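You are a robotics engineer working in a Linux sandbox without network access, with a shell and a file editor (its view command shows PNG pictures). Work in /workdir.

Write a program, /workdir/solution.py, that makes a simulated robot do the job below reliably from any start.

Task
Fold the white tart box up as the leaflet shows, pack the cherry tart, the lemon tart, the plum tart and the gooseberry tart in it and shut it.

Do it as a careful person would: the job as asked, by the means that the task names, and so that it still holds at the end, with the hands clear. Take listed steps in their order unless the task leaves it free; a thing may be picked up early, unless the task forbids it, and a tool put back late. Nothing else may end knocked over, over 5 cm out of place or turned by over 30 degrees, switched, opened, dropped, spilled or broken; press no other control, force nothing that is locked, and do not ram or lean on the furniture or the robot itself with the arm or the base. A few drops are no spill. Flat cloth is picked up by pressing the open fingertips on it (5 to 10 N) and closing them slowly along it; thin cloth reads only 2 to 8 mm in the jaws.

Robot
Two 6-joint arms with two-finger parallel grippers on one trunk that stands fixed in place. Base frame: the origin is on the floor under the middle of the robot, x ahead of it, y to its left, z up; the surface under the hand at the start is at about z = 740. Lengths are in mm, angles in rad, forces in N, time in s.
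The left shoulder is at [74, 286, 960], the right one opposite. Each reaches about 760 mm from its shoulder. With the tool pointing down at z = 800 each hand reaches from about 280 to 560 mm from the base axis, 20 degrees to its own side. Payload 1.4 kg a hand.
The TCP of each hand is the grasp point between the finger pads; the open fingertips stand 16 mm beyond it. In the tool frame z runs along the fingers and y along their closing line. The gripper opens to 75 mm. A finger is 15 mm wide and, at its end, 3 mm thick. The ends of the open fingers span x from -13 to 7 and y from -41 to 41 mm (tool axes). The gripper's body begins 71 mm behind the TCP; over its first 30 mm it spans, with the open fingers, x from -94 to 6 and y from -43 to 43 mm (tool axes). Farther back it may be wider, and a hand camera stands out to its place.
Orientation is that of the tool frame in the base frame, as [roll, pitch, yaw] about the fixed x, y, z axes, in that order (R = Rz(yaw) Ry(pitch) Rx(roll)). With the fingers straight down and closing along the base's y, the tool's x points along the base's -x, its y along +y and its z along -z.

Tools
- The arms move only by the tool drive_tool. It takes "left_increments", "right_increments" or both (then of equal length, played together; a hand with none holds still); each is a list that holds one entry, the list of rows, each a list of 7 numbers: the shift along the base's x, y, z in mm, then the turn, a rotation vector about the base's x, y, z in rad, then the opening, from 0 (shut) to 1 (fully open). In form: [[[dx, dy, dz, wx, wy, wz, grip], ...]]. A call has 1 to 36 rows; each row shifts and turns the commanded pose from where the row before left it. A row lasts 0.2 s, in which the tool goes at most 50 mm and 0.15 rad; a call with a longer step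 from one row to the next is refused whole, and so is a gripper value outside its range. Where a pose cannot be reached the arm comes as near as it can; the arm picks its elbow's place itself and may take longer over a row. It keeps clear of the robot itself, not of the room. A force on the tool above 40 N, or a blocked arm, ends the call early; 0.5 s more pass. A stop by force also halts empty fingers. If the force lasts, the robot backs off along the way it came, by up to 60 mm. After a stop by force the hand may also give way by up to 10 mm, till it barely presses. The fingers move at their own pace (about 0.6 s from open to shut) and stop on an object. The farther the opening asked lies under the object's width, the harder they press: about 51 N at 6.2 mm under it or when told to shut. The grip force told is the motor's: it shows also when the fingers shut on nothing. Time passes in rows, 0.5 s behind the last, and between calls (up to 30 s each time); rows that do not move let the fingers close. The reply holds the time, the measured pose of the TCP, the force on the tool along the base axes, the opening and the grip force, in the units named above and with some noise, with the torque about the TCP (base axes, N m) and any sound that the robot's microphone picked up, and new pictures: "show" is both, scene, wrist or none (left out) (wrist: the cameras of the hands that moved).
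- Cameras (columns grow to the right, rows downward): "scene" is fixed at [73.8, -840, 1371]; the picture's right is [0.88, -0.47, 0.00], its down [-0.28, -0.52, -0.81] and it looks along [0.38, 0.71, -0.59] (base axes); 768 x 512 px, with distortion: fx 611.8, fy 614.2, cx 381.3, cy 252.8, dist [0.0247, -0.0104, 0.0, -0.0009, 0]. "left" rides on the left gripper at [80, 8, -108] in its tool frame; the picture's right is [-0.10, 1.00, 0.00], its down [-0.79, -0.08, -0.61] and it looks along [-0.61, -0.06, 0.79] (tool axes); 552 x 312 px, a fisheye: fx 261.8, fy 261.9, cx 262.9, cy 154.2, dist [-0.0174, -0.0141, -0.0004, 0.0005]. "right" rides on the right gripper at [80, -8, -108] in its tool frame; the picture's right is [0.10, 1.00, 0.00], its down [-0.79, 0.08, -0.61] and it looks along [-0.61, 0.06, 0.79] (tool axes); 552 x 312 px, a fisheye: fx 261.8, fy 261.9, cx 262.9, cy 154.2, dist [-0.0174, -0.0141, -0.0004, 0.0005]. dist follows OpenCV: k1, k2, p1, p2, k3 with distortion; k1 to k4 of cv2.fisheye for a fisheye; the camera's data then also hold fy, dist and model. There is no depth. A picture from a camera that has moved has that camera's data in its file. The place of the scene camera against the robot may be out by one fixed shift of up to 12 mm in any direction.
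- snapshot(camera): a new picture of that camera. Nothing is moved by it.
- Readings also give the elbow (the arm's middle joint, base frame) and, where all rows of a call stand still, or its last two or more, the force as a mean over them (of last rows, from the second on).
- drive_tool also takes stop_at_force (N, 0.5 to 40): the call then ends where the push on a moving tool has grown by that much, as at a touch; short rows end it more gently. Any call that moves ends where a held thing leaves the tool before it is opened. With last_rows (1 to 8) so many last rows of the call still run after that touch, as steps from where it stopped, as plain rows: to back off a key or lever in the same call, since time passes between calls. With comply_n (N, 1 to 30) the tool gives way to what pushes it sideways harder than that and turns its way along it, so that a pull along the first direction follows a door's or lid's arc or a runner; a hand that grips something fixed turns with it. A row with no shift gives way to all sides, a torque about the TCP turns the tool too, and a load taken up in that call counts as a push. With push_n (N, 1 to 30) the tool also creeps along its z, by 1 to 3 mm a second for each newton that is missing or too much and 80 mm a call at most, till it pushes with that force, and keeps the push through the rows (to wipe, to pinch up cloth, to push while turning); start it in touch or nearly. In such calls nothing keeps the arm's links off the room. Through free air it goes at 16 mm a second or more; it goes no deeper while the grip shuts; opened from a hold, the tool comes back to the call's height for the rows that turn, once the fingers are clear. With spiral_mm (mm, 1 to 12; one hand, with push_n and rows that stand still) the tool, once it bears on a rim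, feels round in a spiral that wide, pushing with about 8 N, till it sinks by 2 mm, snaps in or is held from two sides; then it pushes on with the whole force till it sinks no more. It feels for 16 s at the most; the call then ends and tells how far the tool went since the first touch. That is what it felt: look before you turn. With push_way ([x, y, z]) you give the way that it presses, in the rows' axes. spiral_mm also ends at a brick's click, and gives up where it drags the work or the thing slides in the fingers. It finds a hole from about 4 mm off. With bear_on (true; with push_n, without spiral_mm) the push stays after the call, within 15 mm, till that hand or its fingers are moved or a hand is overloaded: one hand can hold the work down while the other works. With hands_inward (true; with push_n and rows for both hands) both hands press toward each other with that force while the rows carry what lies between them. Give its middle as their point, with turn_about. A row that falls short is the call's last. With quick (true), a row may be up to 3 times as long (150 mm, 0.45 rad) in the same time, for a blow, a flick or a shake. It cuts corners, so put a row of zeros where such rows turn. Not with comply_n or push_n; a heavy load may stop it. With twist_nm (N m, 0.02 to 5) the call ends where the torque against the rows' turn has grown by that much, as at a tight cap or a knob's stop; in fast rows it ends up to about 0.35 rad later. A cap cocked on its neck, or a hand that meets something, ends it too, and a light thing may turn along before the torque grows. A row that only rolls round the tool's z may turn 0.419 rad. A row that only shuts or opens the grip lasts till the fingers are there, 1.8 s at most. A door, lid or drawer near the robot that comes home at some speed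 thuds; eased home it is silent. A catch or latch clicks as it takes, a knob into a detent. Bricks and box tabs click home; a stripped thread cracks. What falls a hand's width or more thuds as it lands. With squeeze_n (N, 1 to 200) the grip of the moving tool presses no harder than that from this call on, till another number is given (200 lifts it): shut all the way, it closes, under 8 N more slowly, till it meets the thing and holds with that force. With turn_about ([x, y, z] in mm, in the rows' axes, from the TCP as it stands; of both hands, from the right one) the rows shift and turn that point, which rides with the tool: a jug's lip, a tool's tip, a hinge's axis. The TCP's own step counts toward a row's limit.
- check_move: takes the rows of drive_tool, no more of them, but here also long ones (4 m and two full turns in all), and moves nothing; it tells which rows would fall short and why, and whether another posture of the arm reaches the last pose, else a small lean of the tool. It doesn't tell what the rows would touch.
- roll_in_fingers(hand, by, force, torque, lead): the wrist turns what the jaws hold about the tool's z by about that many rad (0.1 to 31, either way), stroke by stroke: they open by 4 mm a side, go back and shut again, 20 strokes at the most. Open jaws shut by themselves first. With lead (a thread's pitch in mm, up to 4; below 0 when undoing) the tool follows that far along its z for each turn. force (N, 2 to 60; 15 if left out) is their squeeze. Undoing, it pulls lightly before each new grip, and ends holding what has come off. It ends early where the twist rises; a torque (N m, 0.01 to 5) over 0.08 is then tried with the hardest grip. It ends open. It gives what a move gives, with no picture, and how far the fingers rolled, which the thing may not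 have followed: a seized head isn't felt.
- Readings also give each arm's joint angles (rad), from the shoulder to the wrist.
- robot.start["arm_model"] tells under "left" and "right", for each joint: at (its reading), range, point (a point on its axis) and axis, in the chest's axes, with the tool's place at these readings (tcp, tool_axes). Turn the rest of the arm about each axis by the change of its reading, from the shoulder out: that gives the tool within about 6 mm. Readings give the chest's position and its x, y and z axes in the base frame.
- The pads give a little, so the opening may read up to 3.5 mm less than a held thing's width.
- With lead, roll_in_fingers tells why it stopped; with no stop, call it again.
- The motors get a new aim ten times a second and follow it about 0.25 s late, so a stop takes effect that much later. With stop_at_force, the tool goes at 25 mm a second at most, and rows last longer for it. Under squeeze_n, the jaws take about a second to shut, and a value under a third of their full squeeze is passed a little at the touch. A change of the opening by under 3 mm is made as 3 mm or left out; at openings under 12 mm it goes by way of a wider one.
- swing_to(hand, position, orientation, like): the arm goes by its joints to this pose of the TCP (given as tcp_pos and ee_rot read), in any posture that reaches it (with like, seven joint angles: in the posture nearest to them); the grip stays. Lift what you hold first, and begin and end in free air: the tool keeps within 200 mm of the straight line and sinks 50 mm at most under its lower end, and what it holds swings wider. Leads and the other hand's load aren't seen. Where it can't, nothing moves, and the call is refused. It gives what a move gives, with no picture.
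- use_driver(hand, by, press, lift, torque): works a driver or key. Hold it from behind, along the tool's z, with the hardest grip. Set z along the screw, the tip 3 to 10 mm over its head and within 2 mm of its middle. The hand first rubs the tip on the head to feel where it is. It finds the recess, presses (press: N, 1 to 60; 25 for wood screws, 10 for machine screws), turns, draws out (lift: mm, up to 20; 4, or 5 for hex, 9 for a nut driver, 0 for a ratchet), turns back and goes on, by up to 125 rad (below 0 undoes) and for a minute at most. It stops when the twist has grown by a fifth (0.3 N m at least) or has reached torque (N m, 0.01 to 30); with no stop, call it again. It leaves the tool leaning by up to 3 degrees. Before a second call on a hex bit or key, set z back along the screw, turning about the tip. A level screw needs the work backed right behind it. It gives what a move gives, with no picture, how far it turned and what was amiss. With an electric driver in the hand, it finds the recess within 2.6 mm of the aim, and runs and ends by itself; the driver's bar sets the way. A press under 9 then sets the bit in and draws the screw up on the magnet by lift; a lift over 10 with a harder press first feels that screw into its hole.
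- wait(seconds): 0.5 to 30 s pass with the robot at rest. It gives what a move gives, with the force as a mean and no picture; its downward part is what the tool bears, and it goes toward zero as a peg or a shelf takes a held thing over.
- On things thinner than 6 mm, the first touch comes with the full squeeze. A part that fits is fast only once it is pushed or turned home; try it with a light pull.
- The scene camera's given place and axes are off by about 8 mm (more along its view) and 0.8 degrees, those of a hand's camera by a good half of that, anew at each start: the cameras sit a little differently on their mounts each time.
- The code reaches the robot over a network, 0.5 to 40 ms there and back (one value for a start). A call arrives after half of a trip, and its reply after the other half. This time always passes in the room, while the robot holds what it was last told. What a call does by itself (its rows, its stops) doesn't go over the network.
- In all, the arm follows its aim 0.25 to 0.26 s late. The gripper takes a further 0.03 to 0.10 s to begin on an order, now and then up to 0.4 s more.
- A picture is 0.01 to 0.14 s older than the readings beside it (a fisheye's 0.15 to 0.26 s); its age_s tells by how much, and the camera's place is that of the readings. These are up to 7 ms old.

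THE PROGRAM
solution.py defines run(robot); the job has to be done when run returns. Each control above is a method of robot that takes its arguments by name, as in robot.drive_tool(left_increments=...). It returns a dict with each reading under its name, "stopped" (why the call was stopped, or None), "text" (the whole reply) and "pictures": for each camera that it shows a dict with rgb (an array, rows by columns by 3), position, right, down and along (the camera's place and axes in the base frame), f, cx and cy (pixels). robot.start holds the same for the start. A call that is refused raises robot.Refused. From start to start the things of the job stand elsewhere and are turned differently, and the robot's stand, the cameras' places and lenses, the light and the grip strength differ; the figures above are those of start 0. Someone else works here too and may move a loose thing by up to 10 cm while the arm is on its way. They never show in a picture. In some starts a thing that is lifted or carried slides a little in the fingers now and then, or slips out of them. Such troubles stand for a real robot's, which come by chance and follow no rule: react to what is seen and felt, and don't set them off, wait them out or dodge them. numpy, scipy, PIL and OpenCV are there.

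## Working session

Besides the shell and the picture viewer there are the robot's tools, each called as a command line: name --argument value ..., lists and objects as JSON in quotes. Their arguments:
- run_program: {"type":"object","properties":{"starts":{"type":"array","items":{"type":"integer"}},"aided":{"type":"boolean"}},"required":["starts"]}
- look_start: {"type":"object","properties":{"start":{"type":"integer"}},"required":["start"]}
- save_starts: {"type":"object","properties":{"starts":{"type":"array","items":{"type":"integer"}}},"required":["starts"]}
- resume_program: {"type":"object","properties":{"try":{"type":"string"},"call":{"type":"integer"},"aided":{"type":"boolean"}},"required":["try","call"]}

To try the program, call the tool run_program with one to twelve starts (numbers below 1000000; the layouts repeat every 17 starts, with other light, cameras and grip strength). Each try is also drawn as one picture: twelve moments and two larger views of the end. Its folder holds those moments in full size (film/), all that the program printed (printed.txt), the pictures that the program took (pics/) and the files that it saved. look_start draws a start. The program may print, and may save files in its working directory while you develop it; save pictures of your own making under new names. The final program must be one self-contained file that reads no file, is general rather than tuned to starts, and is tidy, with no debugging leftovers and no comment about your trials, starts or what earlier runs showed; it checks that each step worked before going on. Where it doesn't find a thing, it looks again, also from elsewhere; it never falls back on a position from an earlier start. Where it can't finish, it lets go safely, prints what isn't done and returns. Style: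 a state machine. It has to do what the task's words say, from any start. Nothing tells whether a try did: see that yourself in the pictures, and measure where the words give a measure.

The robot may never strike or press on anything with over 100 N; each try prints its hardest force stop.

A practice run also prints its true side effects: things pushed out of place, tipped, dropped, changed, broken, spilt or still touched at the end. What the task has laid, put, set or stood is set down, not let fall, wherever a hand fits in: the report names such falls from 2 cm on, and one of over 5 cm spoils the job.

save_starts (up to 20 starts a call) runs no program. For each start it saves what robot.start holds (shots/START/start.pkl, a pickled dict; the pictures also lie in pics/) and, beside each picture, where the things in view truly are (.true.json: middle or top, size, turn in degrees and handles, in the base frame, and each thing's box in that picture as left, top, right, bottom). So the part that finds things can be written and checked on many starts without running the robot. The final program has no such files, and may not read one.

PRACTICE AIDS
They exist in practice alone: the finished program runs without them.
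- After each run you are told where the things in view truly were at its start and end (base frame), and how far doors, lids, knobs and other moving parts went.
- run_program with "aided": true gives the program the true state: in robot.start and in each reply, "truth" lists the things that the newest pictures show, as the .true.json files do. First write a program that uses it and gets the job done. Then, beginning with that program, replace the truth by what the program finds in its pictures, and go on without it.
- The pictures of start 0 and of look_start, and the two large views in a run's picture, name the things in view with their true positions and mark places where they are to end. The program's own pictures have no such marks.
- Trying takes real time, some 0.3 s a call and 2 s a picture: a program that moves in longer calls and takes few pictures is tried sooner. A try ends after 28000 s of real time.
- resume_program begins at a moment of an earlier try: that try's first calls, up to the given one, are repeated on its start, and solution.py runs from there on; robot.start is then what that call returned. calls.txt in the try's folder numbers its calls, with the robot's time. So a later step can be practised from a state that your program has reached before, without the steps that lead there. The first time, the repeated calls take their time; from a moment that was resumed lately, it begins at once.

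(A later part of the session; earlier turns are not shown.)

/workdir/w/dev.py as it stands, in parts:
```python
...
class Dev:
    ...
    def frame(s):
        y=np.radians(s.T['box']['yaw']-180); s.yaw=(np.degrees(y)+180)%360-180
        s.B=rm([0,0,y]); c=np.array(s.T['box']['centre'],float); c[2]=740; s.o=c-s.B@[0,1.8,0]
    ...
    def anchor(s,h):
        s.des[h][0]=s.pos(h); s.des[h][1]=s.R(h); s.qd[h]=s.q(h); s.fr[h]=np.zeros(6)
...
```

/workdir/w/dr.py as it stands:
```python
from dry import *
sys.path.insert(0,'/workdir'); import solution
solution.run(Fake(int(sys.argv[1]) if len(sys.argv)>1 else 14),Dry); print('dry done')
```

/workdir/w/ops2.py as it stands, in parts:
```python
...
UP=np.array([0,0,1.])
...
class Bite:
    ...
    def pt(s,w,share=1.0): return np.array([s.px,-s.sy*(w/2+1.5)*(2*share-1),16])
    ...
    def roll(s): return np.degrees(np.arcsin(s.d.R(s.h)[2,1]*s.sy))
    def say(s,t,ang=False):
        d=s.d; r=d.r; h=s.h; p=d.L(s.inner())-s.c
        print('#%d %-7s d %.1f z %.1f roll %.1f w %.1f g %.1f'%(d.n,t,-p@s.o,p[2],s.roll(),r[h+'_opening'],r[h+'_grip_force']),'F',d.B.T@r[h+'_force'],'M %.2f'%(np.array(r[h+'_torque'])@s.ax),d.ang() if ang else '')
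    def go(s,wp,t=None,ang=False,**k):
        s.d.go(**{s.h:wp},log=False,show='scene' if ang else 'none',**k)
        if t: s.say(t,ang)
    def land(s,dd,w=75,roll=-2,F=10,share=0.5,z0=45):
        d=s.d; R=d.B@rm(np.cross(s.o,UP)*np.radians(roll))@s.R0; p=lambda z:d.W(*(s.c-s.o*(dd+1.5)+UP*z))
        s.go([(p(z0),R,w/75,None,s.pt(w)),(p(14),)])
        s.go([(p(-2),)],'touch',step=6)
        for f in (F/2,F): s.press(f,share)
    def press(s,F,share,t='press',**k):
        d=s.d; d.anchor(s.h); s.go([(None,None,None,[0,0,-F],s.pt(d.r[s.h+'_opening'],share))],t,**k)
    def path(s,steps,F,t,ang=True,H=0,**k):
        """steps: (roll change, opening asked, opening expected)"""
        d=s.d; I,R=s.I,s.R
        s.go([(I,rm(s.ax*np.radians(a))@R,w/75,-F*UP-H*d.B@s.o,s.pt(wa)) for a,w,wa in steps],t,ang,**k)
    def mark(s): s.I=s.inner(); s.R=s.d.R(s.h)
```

```bash
cd /workdir; cat >> w/ops2.py <<'E'
def plan(L,d,th0,rmax=33,end=178,r=27):
    """(fold angle, roll, opening) from the rest angle on; the inner tip stays d inside the crease"""
    E=lambda t:np.array([d+L*np.cos(np.radians(t)),L*np.sin(np.radians(t))])
    h=E(th0)[1]; out=[]; rho=0; stick=True
    for t in np.arange(th0,end+1,2.0):
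        e=E(t); n=np.hypot(*e)
        o=np.array([d+r*np.cos(np.radians(t)),r*np.sin(np.radians(t))+1.5]); tip=np.degrees(np.arctan2(o[1],o[0]))
        if t-rho<90:
            if stick and n>h+5:
                want=np.degrees(np.arctan2(e[1],e[0])-np.arcsin(h/n))
                if want>rmax:
                    if t-rho<50: break
                    stick=False
                elif t-rho>60: stick=False
                else: rho=want
            else: stick=False
            if not stick: rho=min(rmax,max(rho,min(rho+1.5,tip)))
            w=e@[np.cos(np.radians(rho)),np.sin(np.radians(rho))]
        else:
            rho=min(rho+1.5,rmax,tip); a=np.radians(180-t); rr=d*np.sin(np.radians(rho))/np.sin(a+np.radians(rho))
            w=d*np.sin(a)/np.sin(a+np.radians(rho))
            if rr<20 or e@[np.cos(np.radians(rho)),np.sin(np.radians(rho))]<4 or t>160: break
        out.append((t,rho,w+3*np.sin(np.radians(min(t,90)))/2))
    return out
def bite(d,h,c,o,L,R0,th0,rmax=33,F=26,verbose=True):
    b=Bite(d,h,c,o,R0); say=b.say; b.say=lambda *a:0
    dd=min(70-L*np.cos(np.radians(th0)),L+10)
    b.land(dd,F=14,z0=max(25,L*np.sin(np.radians(th0))+20)); b.press(F,0.6); b.press(F,0.8); w=75
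    if th0<8:
        for i in range(7):
            w-=3.1; b.go([(None,None,w/75,-F*UP)]*2)
            if d.r[h+'_grip_force']>9: break
        dd=d.r[h+'_opening']-L
    else: dd-=3
    P=plan(L,dd,th0,rmax); b.mark(); say('start')
    rows=[P[0]]
    for p in P:
        if abs(p[1]-rows[-1][1])>3.5 or rows[-1][2]-p[2]>3.5 or p is P[-1]: rows.append(p)
    st=[]
    for t,rho,wa in rows[1:]:
        ask=wa-min(6,2+rho/2)*(t-rho<70)
        if ask<w-3: w=ask
        st.append((rho,w,wa))
    if verbose:
        for i in range(0,len(st),3): b.path(st[i:i+3],F,None,True,rot=0.07); say('plan %d'%rows[1:][i:i+3][-1][0],True)
    else: b.path(st,F,None,True,rot=0.07); say('plan %d'%rows[-1][0],True)
    t,rho,wa=rows[-1]
    if t>140:
        O=np.array(c,float)-np.array(o)*30+UP*5
        b.go([(None,None,None,-8*UP,b.pt(wa,0))]); b.go([(d.W(*O),b.R,40/75,-10*UP,b.pt(40,0))],step=5,rot=0.07,ang=True); say('flat',True)
        b.go([(d.W(*(O+UP*5)),None,40/75),(d.W(*(O+UP*30+np.array(o)*25)),None,40/75),(d.W(*(O+UP*35+np.array(o)*42)),None,1,None,b.pt(75,0)),(d.W(*(O+UP*80+np.array(o)*42)),None,1)],step=12,ang=True)
    else:
        b.path([(r_,min(75,wa+8),min(75,wa+8)) for _,r_,wa in rows[::-2]]+[(0,75,75)],10,None,False); b.go([(b.I+UP*5,),(b.I+UP*70,)],None,True)
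    say('up',True); d.frame()
E
cat > solution.py <<'E'
import sys; sys.path.insert(0,'/workdir/w')
from ops2 import *
def run(robot,Dev=Dev):
    d=Dev(robot); d.frame(); h='left'
    d.go(right=(d.W(0,-330,220),d.B@ori(20,10)),log=False)
    for i in range(6):
        th=d.T['right side']['now'] if Dev.__name__=='Dev' else (0,20,35,60,70,88)[i]
        if th>86: break
        bite(d,h,[-81.5,0,0],[-1,0,0],51.5,ori(-90,15),th)
E
python w/dr.py 14 | grep  'ik ' | tail; cd w; python -c "
from ops2 import *
for th,d in ((0,15),(20,19),(33,24),(45,30),(61,42),(80,58)): print(th,d,[tuple(int(x) for x in p) for p in plan(51.5,d,th)[::4]+plan(51.5,d,th)[-1:]])"
```

```text
0 15 [(0, 0, 66), (8, 6, 66), (16, 12, 66), (24, 18, 66), (32, 24, 65), (40, 31, 64), (42, 32, 64)]
20 19 [(20, 0, 67), (28, 5, 67), (36, 11, 66), (44, 17, 65), (52, 22, 63), (60, 28, 61), (64, 31, 61)]
33 24 [(33, 0, 68), (41, 5, 66), (49, 10, 64), (57, 15, 62), (65, 20, 60), (73, 25, 57), (81, 29, 54), (89, 33, 50), (97, 33, 44), (105, 33, 37), (113, 33, 30), (121, 33, 23), (121, 33, 23)]
45 30 [(45, 0, 67), (53, 4, 65), (61, 8, 62), (69, 12, 59), (77, 17, 56), (85, 23, 53), (93, 29, 50), (101, 33, 45), (109, 33, 39), (117, 33, 32), (121, 33, 28)]
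61 42 [(61, 1, 69), (69, 7, 67), (77, 13, 65), (85, 19, 62), (93, 25, 59), (101, 31, 55), (109, 33, 49), (117, 33, 42), (125, 33, 35), (133, 33, 32), (141, 33, 29), (149, 33, 25), (157, 33, 21), (159, 33, 20)]
80 58 [(80, 1, 69), (88, 7, 67), (96, 13, 64), (104, 19, 61), (112, 25, 56), (120, 29, 51), (128, 28, 47), (136, 27, 43), (144, 25, 40), (152, 22, 36), (160, 18, 33), (160, 18, 33)]
```

run_program --starts '[14]' --aided true

```text
start 14: the program ran to its end; ended at 144 s after 194 calls; force stops 0; side effects: none; picture: runs/037_start14/film.png
truly, at the start (base frame, mm): white tart box middle [415.0, 49.0, 741.0], turned 170.0 degrees; cherry tart middle [439.0, 442.0, 750.0], turned 147.0 degrees; white tart box inside top [414.0, 47.0, 743.0], turned 170.0 degrees; lemon tart middle [543.0, 374.0, 750.0], turned -117.0 degrees; plum tart middle [332.0, -359.0, 750.0], turned -134.0 degrees; gooseberry tart middle [640.0, -308.0, 750.0], turned 64.0 degrees; white tart box right front ear middle [330.0, 179.0, 741.0], turned to -0.0 degrees (shut 90.0, open 0.0); white tart box wall top middle [440.0, 187.0, 741.0], turned to -0.0 degrees (shut 90.0, open 0.0); white tart box front wall middle [435.0, 159.0, 741.0], turned to -0.0 degrees (shut 90.0, open 0.0); white tart box inner wall middle [445.0, 215.0, 741.0], turned to -0.0 degrees (shut 90.0, open 0.0); white tart box right lid wing middle [279.0, -153.0, 741.0], turned to 0.0 degrees (shut 90.0, open 0.0); white tart box right side middle [309.0, 68.0, 741.0], turned to -0.0 degrees (shut 90.0, open 0.0); white tart box right back ear middle [289.0, -42.0, 741.0], turned to 0.0 degrees (shut 90.0, open 0.0); white tart box lid middle [375.0, -167.0, 741.0], turned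 to 0.0 degrees (shut 90.0, open 0.0); white tart box back wall middle [394.0, -62.0, 741.0], turned to -0.0 degrees (shut 90.0, open 0.0); white tart box lid flap middle [356.0, -268.0, 741.0], turned to 0.0 degrees (shut 90.0, open 0.0)
truly, at the end (base frame, mm): white tart box middle [406.0, 50.0, 742.0], turned 170.0 degrees; cherry tart middle [439.0, 442.0, 750.0], turned 147.0 degrees; white tart box inside top [406.0, 49.0, 743.0], turned 170.0 degrees; lemon tart middle [543.0, 374.0, 750.0], turned -117.0 degrees; plum tart middle [332.0, -359.0, 750.0], turned -134.0 degrees; gooseberry tart middle [640.0, -308.0, 750.0], turned 64.0 degrees; white tart box right side middle [300.0, 69.0, 742.0], turned to 0.6 degrees (shut 90.0, open 0.0); white tart box right front ear middle [320.0, 180.0, 742.0], turned to 0.0 degrees (shut 90.0, open 0.0); white tart box right back ear middle [281.0, -41.0, 742.0], turned to 0.0 degrees (shut 90.0, open 0.0); white tart box front wall middle [425.0, 161.0, 742.0], turned to 0.1 degrees (shut 90.0, open 0.0); white tart box back wall middle [387.0, -60.0, 742.0], turned to 0.0 degrees (shut 90.0, open 0.0); white tart box wall top middle [430.0, 189.0, 742.0], turned to -0.0 degrees (shut 90.0, open 0.0); white tart box inner wall middle [435.0, 217.0, 742.0], turned to -0.0 degrees (shut 90.0, open 0.0); white tart box lid flap middle [350.0, -267.0, 742.0], turned to 0.0 degrees (shut 90.0, open 0.0); white tart box left side middle [512.0, 32.0, 742.0], turned to 0.0 degrees (shut 90.0, open 0.0); white tart box right lid wing middle [272.0, -152.0, 742.0], turned to 0.0 degrees (shut 90.0, open 0.0)
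truly, parts that move: white tart box right front ear turns from 90 (shut) to 0 (open) degrees: -0 at the start, -0 to -0 on the way, 0 at the end; white tart box wall top turns from 90 (shut) to 0 (open) degrees: -0 at the start, -0 to -0 on the way, -0 at the end; white tart box front wall turns from 90 (shut) to 0 (open) degrees: -0 at the start, -0 to 0.1 on the way, 0.1 at the end; white tart box inner wall turns from 90 (shut) to 0 (open) degrees: -0 at the start, -0 to -0 on the way, -0 at the end; white tart box right lid wing turns from 90 (shut) to 0 (open) degrees: 0 at the start, 0 to 0 on the way, 0 at the end; white tart box right side turns from 90 (shut) to 0 (open) degrees: -0 at the start, -0 to 1.3 on the way, 0.6 at the end; white tart box right back ear turns from 90 (shut) to 0 (open) degrees: 0 at the start, 0 to 0 on the way, 0 at the end; white tart box lid turns from 90 (shut) to 0 (open) degrees: 0 at the start, 0 to 0 on the way, 0 at the end
RS=0.5
#54 start   d 5.7 z -1.0 roll -1.1 w 61.1 g 10.5 F [-1.1  0.  24.8] M -0.74 
#56 plan 18 d 5.8 z -0.2 roll 13.3 w 54.3 g 0.0 F [-0.6 -0.  25.4] M -0.69 [414, 48, 741] y170 t0 RS=1.2
#58 plan 36 d 8.2 z -0.5 roll 28.1 w 53.8 g 0.0 F [-0.3 -1.  27.1] M -0.49 [414, 48, 741] y170 t0 RS=1.2
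#60 plan 38 d 8.4 z -0.5 roll 29.9 w 53.8 g 0.0 F [-1.   0.9 26.6] M -0.45 [414, 48, 741] y170 t0 RS=1.2
#64 up      d 2.8 z 68.9 roll -0.8 w 74.9 g 0.0 F [-0.7 -0.2 -1.5] M -0.02 [414, 48, 742] y170 t0 RS=1.2
#86 start   d 4.4 z -2.4 roll -1.2 w 61.6 g 9.6 F [ 0.3 -0.2 25.4] M -0.36 
#88 plan 19 d 4.6 z -1.2 roll 13.0 w 54.9 g 0.0 F [ 0.2 -0.5 28.5] M -0.74 [412, 49, 741] y170 t0 RS=1.1
#90 plan 37 d 8.0 z -0.6 roll 27.6 w 54.3 g 0.0 F [ 0.8 -1.1 27.1] M -0.49 [412, 49, 741] y170 t0 RS=1.1
#92 plan 39 d 7.9 z -0.4 roll 29.3 w 54.3 g 0.0 F [ 0.3 -0.1 27.7] M -0.49 [412, 49, 741] y170 t0 RS=1.1
#96 up      d 2.5 z 67.2 roll -1.0 w 74.9 g 0.0 F [-0.7  0.2  0.2] M 0.01 [412, 49, 742] y170 t0 RS=1.1
#118 start   d 6.4 z -1.1 roll -1.2 w 61.9 g 12.9 F [-0.   0.1 23.9] M -0.83 
#120 plan 19 d 7.0 z 0.0 roll 12.6 w 55.4 g 0.1 F [-0.1 -0.  26.2] M -0.68 [410, 49, 741] y170 t0 RS=1.2
#122 plan 37 d 9.3 z -0.4 roll 27.6 w 54.9 g 0.0 F [-0.4  0.7 26.9] M -0.54 [410, 49, 741] y170 t0 RS=1.2
#124 plan 39 d 9.6 z -0.5 roll 29.3 w 54.9 g 0.1 F [-0.4 -0.3 26.8] M -0.52 [410, 49, 741] y170 t0 RS=1.2
#128 up      d 3.1 z 68.3 roll -0.9 w 74.6 g 0.1 F [1.2 0.  0.1] M -0.01 [410, 49, 742] y170 t0 RS=1.2
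#150 start   d 7.1 z -1.0 roll -1.3 w 61.6 g 12.8 F [-0.4 -0.3 22.7] M -0.75 
#152 plan 19 d 6.3 z -0.5 roll 13.4 w 55.1 g 0.0 F [-0.7 -0.2 26.6] M -0.70 [409, 49, 741] y170 t0 RS=1.3
#154 plan 37 d 9.6 z -0.3 roll 27.5 w 54.6 g 0.0 F [-0.9 -0.7 25.8] M -0.47 [409, 49, 741] y170 t0 RS=1.3
#156 plan 39 d 9.9 z -0.5 roll 29.1 w 54.6 g 0.1 F [-0.5 -0.1 26.3] M -0.53 [409, 49, 741] y170 t0 RS=1.2
#160 up      d 4.1 z 70.6 roll -1.0 w 74.9 g 0.1 F [ 0.6  0.1 -0.4] M -0.01 [409, 49, 742] y170 t0 RS=1.2
#184 start   d 2.0 z -1.0 roll -1.4 w 58.8 g 10.6 F [ 1.1 -0.5 25.5] M -0.39 
#186 plan 13 d 0.9 z -0.6 roll 8.1 w 53.0 g 0.0 F [-1.4 -0.3 25.3] M -0.71 [406, 50, 741] y170 t0 RS=0.6
#188 plan 25 d 4.5 z 0.1 roll 17.9 w 52.8 g 0.0 F [-0.1 -0.3 25.5] M -0.62 [406, 50, 741] y170 t0 RS=0.6
#190 plan 37 d 5.5 z -0.3 roll 28.6 w 52.3 g 0.1 F [-1.   0.4 27. ] M -0.51 [406, 50, 741] y170 t0 RS=0.6
#194 up      d -1.0 z 67.1 roll -1.1 w 74.9 g 0.0 F [-1.3  0.3 -0.8] M -0.01 [406, 50, 742] y170 t0 RS=0.6
```

```bash
cd /workdir; cat > solution.py <<'E'
import sys; sys.path.insert(0,'/workdir/w')
from ops2 import *
def run(robot,Dev=Dev):
    d=Dev(robot); d.frame(); h='left'
    d.go(right=(d.W(0,-330,220),d.B@ori(20,10)),log=False)
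    for F,H in ((22,0),(32,0),(26,6),(32,9)):
      for pitch in (15,3,28,-8):
        b=Bite(d,h,[-81.5,0,0],[-1,0,0],ori(-90,pitch)); say=b.say; b.say=lambda *a:0
        b.land(20,F=14,z0=25)
        b.press(F,0.7); Fv=-F*UP-H*d.B@b.o
        b.go([(None,None,70/75,Fv)]*2); w=67; b.go([(None,None,w/75,Fv)]*2)
        b.mark(); out=[]; ok=True
        for a in np.arange(1.5,19,1.5):
            if a in (1.5,6,10.5,15): w-=3.05
            b.path([(a,w,d.r[h+'_opening'])],F,None,False,H=H)
            out.append('%.0f:%.0f'%(b.roll(),d.r[h+'_grip_force']))
            if d.r[h+'_grip_force']<2: ok=False; break
        print('p',pitch,F,H,' '.join(out),'w %.1f'%d.r[h+'_opening'],'Fu %.1f'%(d.B.T@d.r[h+'_force'])[0])
        b.path([(3,75,75)],10,None,False); b.path([(0,75,75)],0,None,False); b.go([(b.I+UP*25,)],None,True); d.frame(); print(d.ang())
        if d.T['right side']['now']>4: return
E
python w/dr.py 14 | grep 'ik ' | tail
```

```text
(no output)
```

run_program --starts '[14]' --aided true

```text
start 14: the program ran to its end; ended at 75 s after 124 calls; force stops 0; side effects: none; picture: runs/038_start14/film.png
truly, at the start (base frame, mm): white tart box middle [415.0, 49.0, 741.0], turned 170.0 degrees; cherry tart middle [439.0, 442.0, 750.0], turned 147.0 degrees; white tart box inside top [414.0, 47.0, 743.0], turned 170.0 degrees; lemon tart middle [543.0, 374.0, 750.0], turned -117.0 degrees; plum tart middle [332.0, -359.0, 750.0], turned -134.0 degrees; gooseberry tart middle [640.0, -308.0, 750.0], turned 64.0 degrees; white tart box right front ear middle [330.0, 179.0, 741.0], turned to -0.0 degrees (shut 90.0, open 0.0); white tart box wall top middle [440.0, 187.0, 741.0], turned to -0.0 degrees (shut 90.0, open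 0.0); white tart box front wall middle [435.0, 159.0, 741.0], turned to -0.0 degrees (shut 90.0, open 0.0); white tart box inner wall middle [445.0, 215.0, 741.0], turned to -0.0 degrees (shut 90.0, open 0.0); white tart box right lid wing middle [279.0, -153.0, 741.0], turned to 0.0 degrees (shut 90.0, open 0.0); white tart box right side middle [309.0, 68.0, 741.0], turned to -0.0 degrees (shut 90.0, open 0.0); white tart box right back ear middle [289.0, -42.0, 741.0], turned to 0.0 degrees (shut 90.0, open 0.0); white tart box lid middle [375.0, -167.0, 741.0], turned to 0.0 degrees (shut 90.0, open 0.0); white tart box back wall middle [394.0, -62.0, 741.0], turned to -0.0 degrees (shut 90.0, open 0.0); white tart box lid flap middle [356.0, -268.0, 741.0], turned to 0.0 degrees (shut 90.0, open 0.0)
truly, at the end (base frame, mm): white tart box middle [410.0, 49.0, 742.0], turned 170.0 degrees; cherry tart middle [439.0, 442.0, 750.0], turned 147.0 degrees; white tart box inside top [410.0, 48.0, 743.0], turned 170.0 degrees; lemon tart middle [543.0, 374.0, 750.0], turned -117.0 degrees; plum tart middle [332.0, -359.0, 750.0], turned -134.0 degrees; gooseberry tart middle [640.0, -308.0, 750.0], turned 64.0 degrees; white tart box right side middle [305.0, 68.0, 743.0], turned to 4.2 degrees (shut 90.0, open 0.0); white tart box right front ear middle [324.0, 179.0, 743.0], turned to 0.0 degrees (shut 90.0, open 0.0); white tart box right back ear middle [285.0, -42.0, 743.0], turned to 0.0 degrees (shut 90.0, open 0.0); white tart box front wall middle [430.0, 160.0, 742.0], turned to 0.0 degrees (shut 90.0, open 0.0); white tart box back wall middle [391.0, -61.0, 741.0], turned to -0.0 degrees (shut 90.0, open 0.0); white tart box wall top middle [435.0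, 188.0, 742.0], turned to -0.0 degrees (shut 90.0, open 0.0); white tart box inner wall middle [440.0, 216.0, 742.0], turned to -0.0 degrees (shut 90.0, open 0.0); white tart box left side middle [516.0, 31.0, 742.0], turned to 0.0 degrees (shut 90.0, open 0.0); white tart box right lid wing middle [276.0, -153.0, 742.0], turned to 0.0 degrees (shut 90.0, open 0.0); white tart box lid flap middle [354.0, -267.0, 742.0], turned to 0.0 degrees (shut 90.0, open 0.0)
truly, parts that move: white tart box right front ear turns from 90 (shut) to 0 (open) degrees: -0 at the start, -0 to -0 on the way, 0 at the end; white tart box wall top turns from 90 (shut) to 0 (open) degrees: -0 at the start, -0 to -0 on the way, -0 at the end; white tart box front wall turns from 90 (shut) to 0 (open) degrees: -0 at the start, -0 to 0.1 on the way, 0 at the end; white tart box inner wall turns from 90 (shut) to 0 (open) degrees: -0 at the start, -0 to -0 on the way, -0 at the end; white tart box right lid wing turns from 90 (shut) to 0 (open) degrees: 0 at the start, 0 to 0 on the way, 0 at the end; white tart box right side turns from 90 (shut) to 0 (open) degrees: -0 at the start, -0 to 21.4 on the way, 4.2 at the end; white tart box right back ear turns from 90 (shut) to 0 (open) degrees: 0 at the start, 0 to 0 on the way, 0 at the end; white tart box lid turns from 90 (shut) to 0 (open) degrees: 0 at the start, 0 to 0 on the way, 0 at the end
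p 15 22 0 -0:12 2:12 3:12 5:0 w 60.3 Fu -0.9
[414, 49, 741] y170 t0 RS=0.5
p 3 22 0 -0:13 2:12 3:12 5:0 w 60.8 Fu -0.5
[412, 49, 742] y170 t0 RS=0.8
p 28 22 0 -0:2 w 64.2 Fu -1.2
[412, 49, 742] y170 t0 RS=1.1
p -8 22 0 1:5 2:5 3:4 5:11 7:11 8:10 10:8 12:8 14:8 15:10 17:10 18:9 w 56.4 Fu -2.3
[410, 49, 742] y170 t0 RS=4.2
```

```bash
cd /workdir; cat > solution.py <<'E'
import sys; sys.path.insert(0,'/workdir/w')
from ops2 import *
def run(robot,Dev=Dev):
    d=Dev(robot); d.frame(); h='left'
    d.go(right=(d.W(0,-330,220),d.B@ori(20,10)),log=False)
    for F,H,pitch,yaw in ((24,0,12,-80),(24,0,12,-100),(30,3,12,-100),(24,0,25,-100),(24,0,-10,-80),(24,0,-10,-100),(24,0,12,-108),(24,0,5,-100),(24,0,12,-90),(24,0,12,-100)):
        b=Bite(d,h,[-81.5,0,0],[-1,0,0],ori(yaw,pitch)); say=b.say; b.say=lambda *a:0
        b.land(18,F=14,z0=25)
        b.press(F,0.7); Fv=-F*UP-H*d.B@b.o
        b.go([(None,None,70/75,Fv)]*2); w=66; b.go([(None,None,w/75,Fv)]*2)
        b.mark(); out=[]; ok=True
        for i,a in enumerate(np.arange(1.5,11,1.5)):
            if i in (0,2,4): w-=3.05
            b.path([(a,w,d.r[h+'_opening'])],F,None,False,H=H)
            out.append('%.0f:%.0f'%(b.roll(),d.r[h+'_grip_force']))
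            if d.r[h+'_grip_force']<2: ok=False; break
        print('p',pitch,yaw,F,H,' '.join(out),'w %.1f'%d.r[h+'_opening'],'Fu %.1f'%(d.B.T@d.r[h+'_force'])[0])
        b.path([(3,75,75)],10,None,False); b.path([(0,75,75)],0,None,False); b.go([(b.I+UP*25,)],None,True); d.frame(); print(d.ang())
E
python w/dr.py 14 | grep 'ik ' | tail
```

```text
(no output)
```

run_program --starts '[14]' --aided true

```text
start 14: the program ran to its end; ended at 185 s after 298 calls; force stops 0; side effects: none; picture: runs/039_start14/film.png
truly, at the start (base frame, mm): white tart box middle [415.0, 49.0, 741.0], turned 170.0 degrees; cherry tart middle [439.0, 442.0, 750.0], turned 147.0 degrees; white tart box inside top [414.0, 47.0, 743.0], turned 170.0 degrees; lemon tart middle [543.0, 374.0, 750.0], turned -117.0 degrees; plum tart middle [332.0, -359.0, 750.0], turned -134.0 degrees; gooseberry tart middle [640.0, -308.0, 750.0], turned 64.0 degrees; white tart box right front ear middle [330.0, 179.0, 741.0], turned to -0.0 degrees (shut 90.0, open 0.0); white tart box wall top middle [440.0, 187.0, 741.0], turned to -0.0 degrees (shut 90.0, open 0.0); white tart box front wall middle [435.0, 159.0, 741.0], turned to -0.0 degrees (shut 90.0, open 0.0); white tart box inner wall middle [445.0, 215.0, 741.0], turned to -0.0 degrees (shut 90.0, open 0.0); white tart box right lid wing middle [279.0, -153.0, 741.0], turned to 0.0 degrees (shut 90.0, open 0.0); white tart box right side middle [309.0, 68.0, 741.0], turned to -0.0 degrees (shut 90.0, open 0.0); white tart box right back ear middle [289.0, -42.0, 741.0], turned to 0.0 degrees (shut 90.0, open 0.0); white tart box lid middle [375.0, -167.0, 741.0], turned to 0.0 degrees (shut 90.0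, open 0.0); white tart box back wall middle [394.0, -62.0, 741.0], turned to -0.0 degrees (shut 90.0, open 0.0); white tart box lid flap middle [356.0, -268.0, 741.0], turned to 0.0 degrees (shut 90.0, open 0.0)
truly, at the end (base frame, mm): white tart box middle [401.0, 52.0, 742.0], turned 170.0 degrees; cherry tart middle [439.0, 442.0, 750.0], turned 147.0 degrees; white tart box inside top [400.0, 50.0, 743.0], turned 170.0 degrees; lemon tart middle [543.0, 374.0, 750.0], turned -117.0 degrees; plum tart middle [332.0, -359.0, 750.0], turned -134.0 degrees; gooseberry tart middle [640.0, -308.0, 750.0], turned 64.0 degrees; white tart box right side middle [295.0, 70.0, 742.0], turned to 0.1 degrees (shut 90.0, open 0.0); white tart box right front ear middle [314.0, 181.0, 742.0], turned to 0.2 degrees (shut 90.0, open 0.0); white tart box right back ear middle [276.0, -40.0, 742.0], turned to 0.5 degrees (shut 90.0, open 0.0); white tart box front wall middle [420.0, 163.0, 742.0], turned to 0.0 degrees (shut 90.0, open 0.0); white tart box back wall middle [381.0, -59.0, 742.0], turned to 0.0 degrees (shut 90.0, open 0.0); white tart box wall top middle [425.0, 191.0, 742.0], turned to -0.0 degrees (shut 90.0, open 0.0); white tart box inner wall middle [430.0, 219.0, 742.0], turned to -0.0 degrees (shut 90.0, open 0.0); white tart box left side middle [506.0, 34.0, 742.0], turned to 0.0 degrees (shut 90.0, open 0.0); white tart box lid flap middle [346.0, -265.0, 741.0], turned to 0.0 degrees (shut 90.0, open 0.0); white tart box right lid wing middle [267.0, -151.0, 742.0], turned to 0.0 degrees (shut 90.0, open 0.0)
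truly, parts that move: white tart box right front ear turns from 90 (shut) to 0 (open) degrees: -0 at the start, -0 to 0.2 on the way, 0.2 at the end; white tart box wall top turns from 90 (shut) to 0 (open) degrees: -0 at the start, -0 to -0 on the way, -0 at the end; white tart box front wall turns from 90 (shut) to 0 (open) degrees: -0 at the start, -0 to 0.1 on the way, 0 at the end; white tart box inner wall turns from 90 (shut) to 0 (open) degrees: -0 at the start, -0 to -0 on the way, -0 at the end; white tart box right lid wing turns from 90 (shut) to 0 (open) degrees: 0 at the start, 0 to 0 on the way, 0 at the end; white tart box right side turns from 90 (shut) to 0 (open) degrees: -0 at the start, -0 to 13.6 on the way, 0.1 at the end; white tart box right back ear turns from 90 (shut) to 0 (open) degrees: 0 at the start, 0 to 0.5 on the way, 0.5 at the end; white tart box lid turns from 90 (shut) to 0 (open) degrees: 0 at the start, 0 to 0 on the way, 0 at the end
p 12 -80 24 0 0:4 2:0 w 63.2 Fu -0.6
[413, 49, 742] y170 t0 RBE=0.5
p 12 -100 24 0 1:4 2:4 3:13 5:13 7:8 8:6 9:0 w 56.7 Fu -1.1
[413, 49, 742] y170 t0 RBE=0.5
p 12 -100 30 3 0:3 2:2 4:23 5:22 6:9 8:8 10:7 w 58.5 Fu -5.5
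[412, 49, 742] y170 t0 RBE=0.5
p 25 -100 24 0 -0:10 1:9 3:10 5:10 6:13 7:13 9:12 w 59.3 Fu -2.0
[411, 50, 742] y170 t0 RBE=0.5
p -10 -80 24 0 1:12 2:12 4:12 5:12 7:10 9:9 11:8 w 58.5 Fu -1.9
[410, 49, 742] y170 t0 RBE=0.5
p -10 -100 24 0 1:5 2:0 w 62.7 Fu -0.9
[406, 51, 742] y170 t0 RBE=0.5
p 12 -108 24 0 0:12 2:12 4:9 5:9 6:6 8:0 w 56.4 Fu -1.0
[407, 51, 742] y170 t0 RBE=0.5
p 5 -100 24 0 -0:1 w 63.2 Fu -0.7
[404, 51, 742] y170 t0 RS=1.2 RBE=0.5
p 12 -90 24 0 -0:2 1:0 w 62.9 Fu -1.3
[401, 52, 742] y170 t0 RS=1.2 RBE=0.5
p 12 -100 24 0 0:13 2:12 3:11 5:11 6:8 8:7 9:7 w 57.5 Fu -2.0
[401, 52, 742] y170 t0 RBE=0.5
```

```bash
cd /workdir; python - <<'E'
s=open('w/ops2.py').read()
i=s.index('def bite(')
s=s[:i]+'''def bite(d,h,c,o,L,R0,th0,rmax=33,F=30,H=3,verbose=True,lead=10):
    o=np.array(o,float); sg=1 if R0[2,0]<0 else -1
    R0=RZ(lead*sg*np.sign(np.cross(o,R0[:,0])[2]))@R0
    b=Bite(d,h,c,o,R0); say=b.say; b.say=lambda *a:0
    dd=min(70-L*np.cos(np.radians(th0)),L+10)
    b.land(dd,F=14,z0=max(25,L*np.sin(np.radians(th0))+20)); b.press(F-5,0.7); b.press(F,0.85); b.press(F,0.85); w=75; Fv=-F*UP-H*d.B@o
    say('landed')
    if th0<8:
        w=72
        for i in range(7):
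            w-=3.1; b.go([(None,None,w/75,Fv)]*2)
            if d.r[h+'_grip_force']>7.5: break
        dd=d.r[h+'_opening']-L
    else: dd-=3
    P=plan(L,dd,th0,rmax); b.mark(); say('start')
    rows=[P[0]]
    for p in P:
        if abs(p[1]-rows[-1][1])>3.5 or rows[-1][2]-p[2]>3.5 or p is P[-1]: rows.append(p)
    st=[]
    for i,(t,rho,wa) in enumerate(rows[1:]):
        if th0<8: w-=3.05*(i in (0,2,4))
        else:
            ask=wa-min(7,3+rho/3)*(t-rho<70)
            if ask<w-3: w=ask
        st.append((rho,w,wa))
    if verbose:
        for i in range(0,len(st),4): b.path(st[i:i+4],F,None,True,rot=0.1,H=H); say('plan %d'%rows[1:][i:i+4][-1][0],True)
    else: b.path(st,F,None,True,rot=0.1,H=H); say('plan %d'%rows[-1][0],True)
    t,rho,wa=rows[-1]
    if t>140:
        O=np.array(c,float)-o*30+UP*5
        b.go([(None,None,None,-8*UP,b.pt(wa,0))]); b.go([(d.W(*O),b.R,40/75,-10*UP,b.pt(40,0))],step=5,rot=0.07,ang=True); say('flat',True)
        b.go([(d.W(*(O+UP*5)),None,40/75),(d.W(*(O+UP*30+o*25)),None,40/75),(d.W(*(O+UP*35+o*42)),None,1,None,b.pt(75,0)),(d.W(*(O+UP*80+o*42)),None,1)],step=12,ang=True)
    else:
        b.path([(r_,min(75,wa+8),min(75,wa+8)) for _,r_,wa in rows[::-2]]+[(0,75,75)],10,None,False); b.go([(b.I+UP*5,),(b.I+UP*70,)],None,True)
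    say('up',True); d.frame()
'''
open('w/ops2.py','w').write(s)
E
cat > solution.py <<'E'
import sys; sys.path.insert(0,'/workdir/w')
from ops2 import *
def run(robot,Dev=Dev):
    d=Dev(robot); d.frame(); h='left'
    d.go(right=(d.W(0,-330,220),d.B@ori(20,10)),log=False)
    for i in range(6):
        th=d.T['right side']['now'] if Dev.__name__=='Dev' else (0,20,35,60,70,88)[i]
        if th>86: break
        bite(d,h,[-81.5,0,0],[-1,0,0],51.5,ori(-90,15),th)
E
cd w; python -c "
from ops2 import *
o=np.array([-1.,0,0]); R0=ori(-90,15); print(R0[:,0], np.sign(np.cross(o,R0[:,0])[2]))"; cd ..; python w/dr.py 14 | grep 'ik ' | tail
```

```text
[-0.   1.  -0.3] -1.0
#108 ['left'] ik 4 gapc 99 gapa 99 plate 99 lim 0.42 [[-36.0, 0.0, -2.0], [-0.0, -330.0, 220.0]]
#110 ['left'] ik 4 gapc 99 gapa 99 plate 99 lim 0.13 [[-56.0, 4.0, 10.0], [-0.0, -330.0, 220.0]]
#134 ['left'] ik 9 gapc 99 gapa 99 plate 99 lim 0.39 [[-28.0, 0.0, -2.0], [-0.0, -330.0, 220.0]]
```

```bash
cd /workdir; cat > solution.py <<'E'
import sys; sys.path.insert(0,'/workdir/w')
from ops2 import *
def run(robot,Dev=Dev):
    d=Dev(robot); d.frame(); h='right'
    d.go(left=(d.W(-50,300,200),d.B@ori(-20,10)),log=False)
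    for i in range(6):
        th=d.T['right side']['now'] if Dev.__name__=='Dev' else (0,20,35,60,70,88)[i]
        if th>86: break
        bite(d,h,[-81.5,0,0],[-1,0,0],51.5,ori(90,15),th)
E
python w/dr.py 14 | grep 'ik ' | tail
```

```text
#106 ['right'] ik 12 gapc 99 gapa 99 plate 99 lim 0.23 [[-50.0, 300.0, 200.0], [-36.0, -0.0, -2.0]]
#108 ['right'] ik 21 gapc 99 gapa 99 plate 99 lim 0.26 [[-50.0, 300.0, 200.0], [-36.0, -0.0, -2.0]]
#110 ['right'] ik 36 gapc 99 gapa 99 plate 99 lim 0.16 [[-50.0, 300.0, 200.0], [-56.0, -4.0, 10.0]]
#132 ['right'] ik 20 gapc 99 gapa 99 plate 99 lim 0.21 [[-50.0, 300.0, 200.0], [-28.0, -0.0, -2.0]]
#134 ['right'] ik 27 gapc 99 gapa 99 plate 99 lim 0.27 [[-50.0, 300.0, 200.0], [-28.0, -0.0, -2.0]]
```

run_program --starts '[14]' --aided true

```text
start 14: the program ran to its end; ended at 135 s after 172 calls; force stops 0; side effects: none; picture: runs/040_start14/film.png
truly, at the start (base frame, mm): white tart box middle [415.0, 49.0, 741.0], turned 170.0 degrees; cherry tart middle [439.0, 442.0, 750.0], turned 147.0 degrees; white tart box inside top [414.0, 47.0, 743.0], turned 170.0 degrees; lemon tart middle [543.0, 374.0, 750.0], turned -117.0 degrees; plum tart middle [332.0, -359.0, 750.0], turned -134.0 degrees; gooseberry tart middle [640.0, -308.0, 750.0], turned 64.0 degrees; white tart box right front ear middle [330.0, 179.0, 741.0], turned to -0.0 degrees (shut 90.0, open 0.0); white tart box wall top middle [440.0, 187.0, 741.0], turned to -0.0 degrees (shut 90.0, open 0.0); white tart box front wall middle [435.0, 159.0, 741.0], turned to -0.0 degrees (shut 90.0, open 0.0); white tart box inner wall middle [445.0, 215.0, 741.0], turned to -0.0 degrees (shut 90.0, open 0.0); white tart box right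 lid wing middle [279.0, -153.0, 741.0], turned to 0.0 degrees (shut 90.0, open 0.0); white tart box right side middle [309.0, 68.0, 741.0], turned to -0.0 degrees (shut 90.0, open 0.0); white tart box right back ear middle [289.0, -42.0, 741.0], turned to 0.0 degrees (shut 90.0, open 0.0); white tart box lid middle [375.0, -167.0, 741.0], turned to 0.0 degrees (shut 90.0, open 0.0); white tart box back wall middle [394.0, -62.0, 741.0], turned to -0.0 degrees (shut 90.0, open 0.0); white tart box lid flap middle [356.0, -268.0, 741.0], turned to 0.0 degrees (shut 90.0, open 0.0)
truly, at the end (base frame, mm): white tart box middle [420.0, 47.0, 742.0], turned 169.0 degrees; cherry tart middle [439.0, 442.0, 750.0], turned 147.0 degrees; white tart box inside top [420.0, 46.0, 743.0], turned 169.0 degrees; lemon tart middle [543.0, 374.0, 750.0], turned -117.0 degrees; plum tart middle [332.0, -359.0, 750.0], turned -134.0 degrees; gooseberry tart middle [640.0, -308.0, 750.0], turned 64.0 degrees; white tart box right side middle [316.0, 67.0, 750.0], turned to 18.5 degrees (shut 90.0, open 0.0); white tart box right back ear middle [296.0, -43.0, 750.0], turned to 0.3 degrees (shut 90.0, open 0.0); white tart box right front ear middle [338.0, 177.0, 750.0], turned to 0.1 degrees (shut 90.0, open 0.0); white tart box back wall middle [399.0, -63.0, 742.0], turned to 0.0 degrees (shut 90.0, open 0.0); white tart box front wall middle [441.0, 158.0, 742.0], turned to 0.2 degrees (shut 90.0, open 0.0); white tart box wall top middle [447.0, 186.0, 742.0], turned to -0.0 degrees (shut 90.0, open 0.0); white tart box right lid wing middle [284.0, -153.0, 742.0], turned to 0.0 degrees (shut 90.0, open 0.0); white tart box inner wall middle [452.0, 214.0, 742.0], turned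 to -0.0 degrees (shut 90.0, open 0.0); white tart box left side middle [526.0, 27.0, 742.0], turned to 0.0 degrees (shut 90.0, open 0.0); white tart box lid middle [380.0, -168.0, 742.0], turned to -0.0 degrees (shut 90.0, open 0.0)
truly, parts that move: white tart box right front ear turns from 90 (shut) to 0 (open) degrees: -0 at the start, -0 to 0.1 on the way, 0.1 at the end; white tart box wall top turns from 90 (shut) to 0 (open) degrees: -0 at the start, -0 to -0 on the way, -0 at the end; white tart box front wall turns from 90 (shut) to 0 (open) degrees: -0 at the start, -0 to 0.3 on the way, 0.2 at the end; white tart box inner wall turns from 90 (shut) to 0 (open) degrees: -0 at the start, -0 to -0 on the way, -0 at the end; white tart box right lid wing turns from 90 (shut) to 0 (open) degrees: 0 at the start, 0 to 0 on the way, 0 at the end; white tart box right side turns from 90 (shut) to 0 (open) degrees: -0 at the start, -0.1 to 46.4 on the way, 18.5 at the end; white tart box right back ear turns from 90 (shut) to 0 (open) degrees: 0 at the start, 0 to 0.4 on the way, 0.3 at the end; white tart box lid turns from 90 (shut) to 0 (open) degrees: 0 at the start, -0.1 to 0 on the way, -0 at the end
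, 741] y170 t0 RBE=0.4
#28 up      d 12.2 z 63.3 roll 1.6 w 73.1 g 0.0 F [ 0.3 -1.3 -0.7] M 0.00 [414, 49, 742] y170 t0 
#42 landed  d 12.0 z -5.6 roll 2.1 w 72.8 g 0.1 F [-0.3 -1.  30.7] M -0.71 
#56 start   d 6.1 z -4.7 roll 1.6 w 51.2 g 5.1 F [-1.2  0.2 26.8] M -0.13 
#58 plan 16 d 8.2 z -5.2 roll 16.0 w 42.9 g 0.0 F [-4.1 -0.6 29.1] M -0.56 [414, 49, 741] y170 t0 RBE=0.4
#60 plan 32 d 12.4 z -1.1 roll 30.8 w 42.4 g 0.1 F [-2.7  0.2 28.5] M -0.29 [414, 49, 741] y170 t0 RBE=0.4
#64 up      d 6.8 z 63.4 roll 1.6 w 74.9 g 0.1 F [ 0.3  0.7 -0.2] M 0.02 [414, 49, 742] y170 t0 RBE=0.4
#78 landed  d 12.8 z -4.3 roll 1.9 w 74.6 g 0.1 F [ 0.4  0.1 27.7] M -0.40 
#92 start   d 4.9 z -3.4 roll 1.5 w 51.7 g 6.4 F [-0.   1.2 26.8] M -0.15 
#94 plan 16 d 6.7 z -4.5 roll 15.9 w 43.4 g 0.0 F [-3.2 -0.5 29.5] M -0.56 [413, 49, 741] y170 t0 RBE=0.4
#96 plan 32 d 10.3 z -0.8 roll 30.4 w 39.0 g 0.1 F [-2.6 -0.8 29.4] M -0.30 [413, 49, 741] y170 t0 RBE=0.4
#100 up      d 5.1 z 64.9 roll 1.5 w 74.9 g 0.0 F [ 0.9  0.2 -0.7] M -0.00 [414, 49, 742] y170 t0 RBE=0.4
#114 landed  d 13.8 z -5.9 roll 0.2 w 74.6 g 0.0 F [-2.7 -0.6 27.4] M -0.81 
#116 start   d 12.8 z -5.5 roll -0.0 w 70.7 g 10.2 F [-4.1  0.4 26.9] M -0.94 
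#118 plan 24 d 10.5 z -5.0 roll 16.5 w 61.6 g 0.1 F [-3.  -1.  29.3] M -0.76 [417, 48, 741] y169 t0 RBE=0.4
#120 plan 44 d 14.0 z -2.8 roll 30.4 w 58.8 g 0.2 F [-4.1  0.5 30.3] M -0.51 [417, 48, 741] y169 t0 RBE=0.4
#124 up      d 11.0 z 62.9 roll 0.1 w 74.9 g 0.0 F [ 1.3  0.8 -0.8] M -0.01 [417, 48, 742] y169 t0 RBE=0.4
#138 landed  d 11.9 z -6.0 roll 0.2 w 74.6 g 0.0 F [ 0.7  0.8 30.5] M -0.45 
#140 start   d 11.7 z -5.9 roll -0.1 w 71.5 g 16.7 F [-4.9 -0.3 29.7] M -0.99 
#142 plan 24 d 10.2 z -5.4 roll 16.1 w 65.0 g 11.1 F [-5.4 -0.1 29.8] M -1.00 [417, 48, 741] y169 t0 RS=22.6 RBE=0.4
#144 plan 44 d 11.0 z -3.4 roll 30.6 w 58.2 g 0.1 F [-3.4 -0.6 30.7] M -0.52 [418, 48, 741] y169 t0 RS=5.3
#148 up      d 9.2 z 62.9 roll 0.4 w 74.9 g 0.0 F [-1.5 -0.7 -1.2] M 0.01 [419, 48, 742] y169 t0 RS=5.3
#162 landed  d 13.6 z -6.0 roll 0.2 w 74.9 g 0.1 F [ 0.  -0.7 28.3] M -0.68 
#164 start   d 12.9 z -5.8 roll 0.1 w 71.2 g 13.7 F [-3.8 -0.2 28.3] M -0.94 
#166 plan 29 d 11.0 z -5.8 roll 15.9 w 63.7 g 3.8 F [-6.2 -1.1 30.2] M -1.03 [420, 47, 741] y169 t0 RS=27.2
#168 plan 49 d 12.8 z -3.3 roll 30.5 w 59.5 g 0.0 F [-5.  -0.3 31.7] M -0.68 [420, 47, 741] y169 t0 RS=46.4
#172 up      d 10.7 z 63.9 roll 0.2 w 74.6 g 0.1 F [-0.5 -0.5 -0.2] M -0.01 [420, 47, 742] y169 t0 RS=18.5
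```

```bash
cd /workdir; cat > solution.py <<'E'
import sys; sys.path.insert(0,'/workdir/w')
from ops2 import *
def run(robot,Dev=Dev):
    d=Dev(robot); d.frame(); h='left'; F=30; H=3
    d.go(right=(d.W(0,-330,220),d.B@ori(20,10)),log=False)
    for rep in range(2):
     for pitch in (-18,-8,0,8,20):
      out=[]
      for lead in (-10,-4,4,10):
        b=Bite(d,h,[-81.5,0,0],[-1,0,0],ori(-90-lead,pitch)); b.say=lambda *a:0
        b.land(19.5,F=16,z0=20)
        b.press(F-4,0.7); Fv=-F*UP-H*d.B@b.o; d.anchor(h)
        b.go([(None,None,w/75,Fv,b.pt(w,0.75)) for w in (71.5,68,68,64.9,64.9)]); g0=d.r[h+'_grip_force']; w0=d.r[h+'_opening']
        b.mark()
        b.path([(2,61.8,w0),(5,61.8,w0),(8,58.7,w0),(10.5,58.7,w0)],F,None,True,H=H); d.frame()
        out.append('%d:%2.0f/%2.0f/%4.1f'%(lead,g0,d.r[h+'_grip_force'],d.T['right side']['now']))
        b.path([(3,75,75)],10,None,False); b.path([(0,75,75)],0,None,False); b.go([(b.I+UP*20,)])
      print('p%3d'%pitch,'  '.join(out),d.T['box']['centre'])
E
python w/dr.py 14 | grep 'ik ' | tail
```

```text
(no output)
```

run_program --starts '[14]' --aided true

```text
start 14: the program ran to its end; ended at 487 s after 631 calls; force stops 1, the hardest at 40 N; side effects: gk carton is still touched; picture: runs/041_start14/film.png
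truly, at the start (base frame, mm): white tart box middle [415.0, 49.0, 741.0], turned 170.0 degrees; cherry tart middle [439.0, 442.0, 750.0], turned 147.0 degrees; white tart box inside top [414.0, 47.0, 743.0], turned 170.0 degrees; lemon tart middle [543.0, 374.0, 750.0], turned -117.0 degrees; plum tart middle [332.0, -359.0, 750.0], turned -134.0 degrees; gooseberry tart middle [640.0, -308.0, 750.0], turned 64.0 degrees; white tart box right front ear middle [330.0, 179.0, 741.0], turned to -0.0 degrees (shut 90.0, open 0.0); white tart box wall top middle [440.0, 187.0, 741.0], turned to -0.0 degrees (shut 90.0, open 0.0); white tart box front wall middle [435.0, 159.0, 741.0], turned to -0.0 degrees (shut 90.0, open 0.0); white tart box inner wall middle [445.0, 215.0, 741.0], turned to -0.0 degrees (shut 90.0, open 0.0); white tart box right lid wing middle [279.0, -153.0, 741.0], turned to 0.0 degrees (shut 90.0, open 0.0); white tart box right side middle [309.0, 68.0, 741.0], turned to -0.0 degrees (shut 90.0, open 0.0); white tart box right back ear middle [289.0, -42.0, 741.0], turned to 0.0 degrees (shut 90.0, open 0.0); white tart box lid middle [375.0, -167.0, 741.0], turned to 0.0 degrees (shut 90.0, open 0.0); white tart box back wall middle [394.0, -62.0, 741.0], turned to -0.0 degrees (shut 90.0, open 0.0); white tart box lid flap middle [356.0, -268.0, 741.0], turned to 0.0 degrees (shut 90.0, open 0.0)
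truly, at the end (base frame, mm): white tart box middle [372.0, 50.0, 741.0], turned 173.0 degrees; cherry tart middle [439.0, 442.0, 750.0], turned 147.0 degrees; white tart box inside top [372.0, 48.0, 743.0], turned 173.0 degrees; lemon tart middle [543.0, 374.0, 750.0], turned -117.0 degrees; plum tart middle [332.0, -359.0, 750.0], turned -134.0 degrees; gooseberry tart middle [640.0, -308.0, 750.0], turned 64.0 degrees; white tart box right side middle [265.0, 63.0, 742.0], turned to 0.0 degrees (shut 90.0, open 0.0); white tart box right front ear middle [280.0, 175.0, 742.0], turned to 0.8 degrees (shut 90.0, open 0.0); white tart box right back ear middle [252.0, -48.0, 742.0], turned to 0.8 degrees (shut 90.0, open 0.0); white tart box front wall middle [386.0, 161.0, 742.0], turned to 0.4 degrees (shut 90.0, open 0.0); white tart box back wall middle [358.0, -62.0, 742.0], turned to 0.0 degrees (shut 90.0, open 0.0); white tart box wall top middle [389.0, 190.0, 742.0], turned to -0.1 degrees (shut 90.0, open 0.0); white tart box inner wall middle [393.0, 218.0, 742.0], turned to -0.0 degrees (shut 90.0, open 0.0); white tart box left side middle [478.0, 36.0, 742.0], turned to 0.2 degrees (shut 90.0, open 0.0); white tart box lid flap middle [332.0, -269.0, 742.0], turned to 0.0 degrees (shut 90.0, open 0.0); white tart box left front ear middle [492.0, 148.0, 742.0], turned to 0.4 degrees (shut 90.0, open 0.0)
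truly, parts that move: white tart box right front ear turns from 90 (shut) to 0 (open) degrees: -0 at the start, -0 to 1.3 on the way, 0.8 at the end; white tart box wall top turns from 90 (shut) to 0 (open) degrees: -0 at the start, -0.1 to -0 on the way, -0.1 at the end; white tart box front wall turns from 90 (shut) to 0 (open) degrees: -0 at the start, -0 to 0.5 on the way, 0.4 at the end; white tart box inner wall turns from 90 (shut) to 0 (open) degrees: -0 at the start, -0 to -0 on the way, -0 at the end; white tart box right lid wing turns from 90 (shut) to 0 (open) degrees: 0 at the start, 0 to 0 on the way, 0 at the end; white tart box right side turns from 90 (shut) to 0 (open) degrees: -0 at the start, -0 to 14 on the way, 0 at the end; white tart box right back ear turns from 90 (shut) to 0 (open) degrees: 0 at the start, 0 to 1.2 on the way, 0.8 at the end; white tart box lid turns from 90 (shut) to 0 (open) degrees: 0 at the start, 0 to 0 on the way, 0 at the end
p-18 -10:13/14/11.8  -4:16/15/12.7  4:10/12/11.9  10:12/ 0/ 0.0 [412.0, 48.0, 742.0]
p -8 -10:15/10/11.9  -4:10/12/12.6  4: 9/10/11.3  10: 8/ 0/ 0.0 [407.0, 48.0, 742.0]
p  0 -10:18/12/11.6  -4: 6/10/11.8  4: 6/18/13.0  10:18/24/13.2 [405.0, 47.0, 742.0]
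   >> stopped in row 3 (left hand): the force on the tool passed its limit at 40 N (the readings are from after the stop); the commanded pose is now the measured one []
p  8 -10:11/ 0/ 0.0  -4: 6/ 0/ 0.0  4: 5/12/12.4  10: 6/12/12.2 [400.0, 49.0, 742.0]
p 20 -10: 0/ 0/ 0.0  -4: 7/ 0/ 0.0  4: 0/ 0/ 0.7  10: 0/19/14.0 [399.0, 49.0, 742.0]
p-18 -10: 7/19/11.3  -4: 8/16/11.9  4: 7/15/10.7  10: 9/ 0/ 0.0 [386.0, 50.0, 742.0]
p -8 -10: 7/12/12.0  -4: 8/19/12.6  4: 8/13/12.4  10:11/ 0/ 0.0 [376.0, 50.0, 742.0]
CHECK left hand would fall short: row 2 (row 2: the arm would meet the robot's body; short by 13.0 mm and 0.035 rad; no clear posture reaches the last pose from here; it does with the tool turned by [0.07, 0.244, 0.0] rad about the base axes)
```

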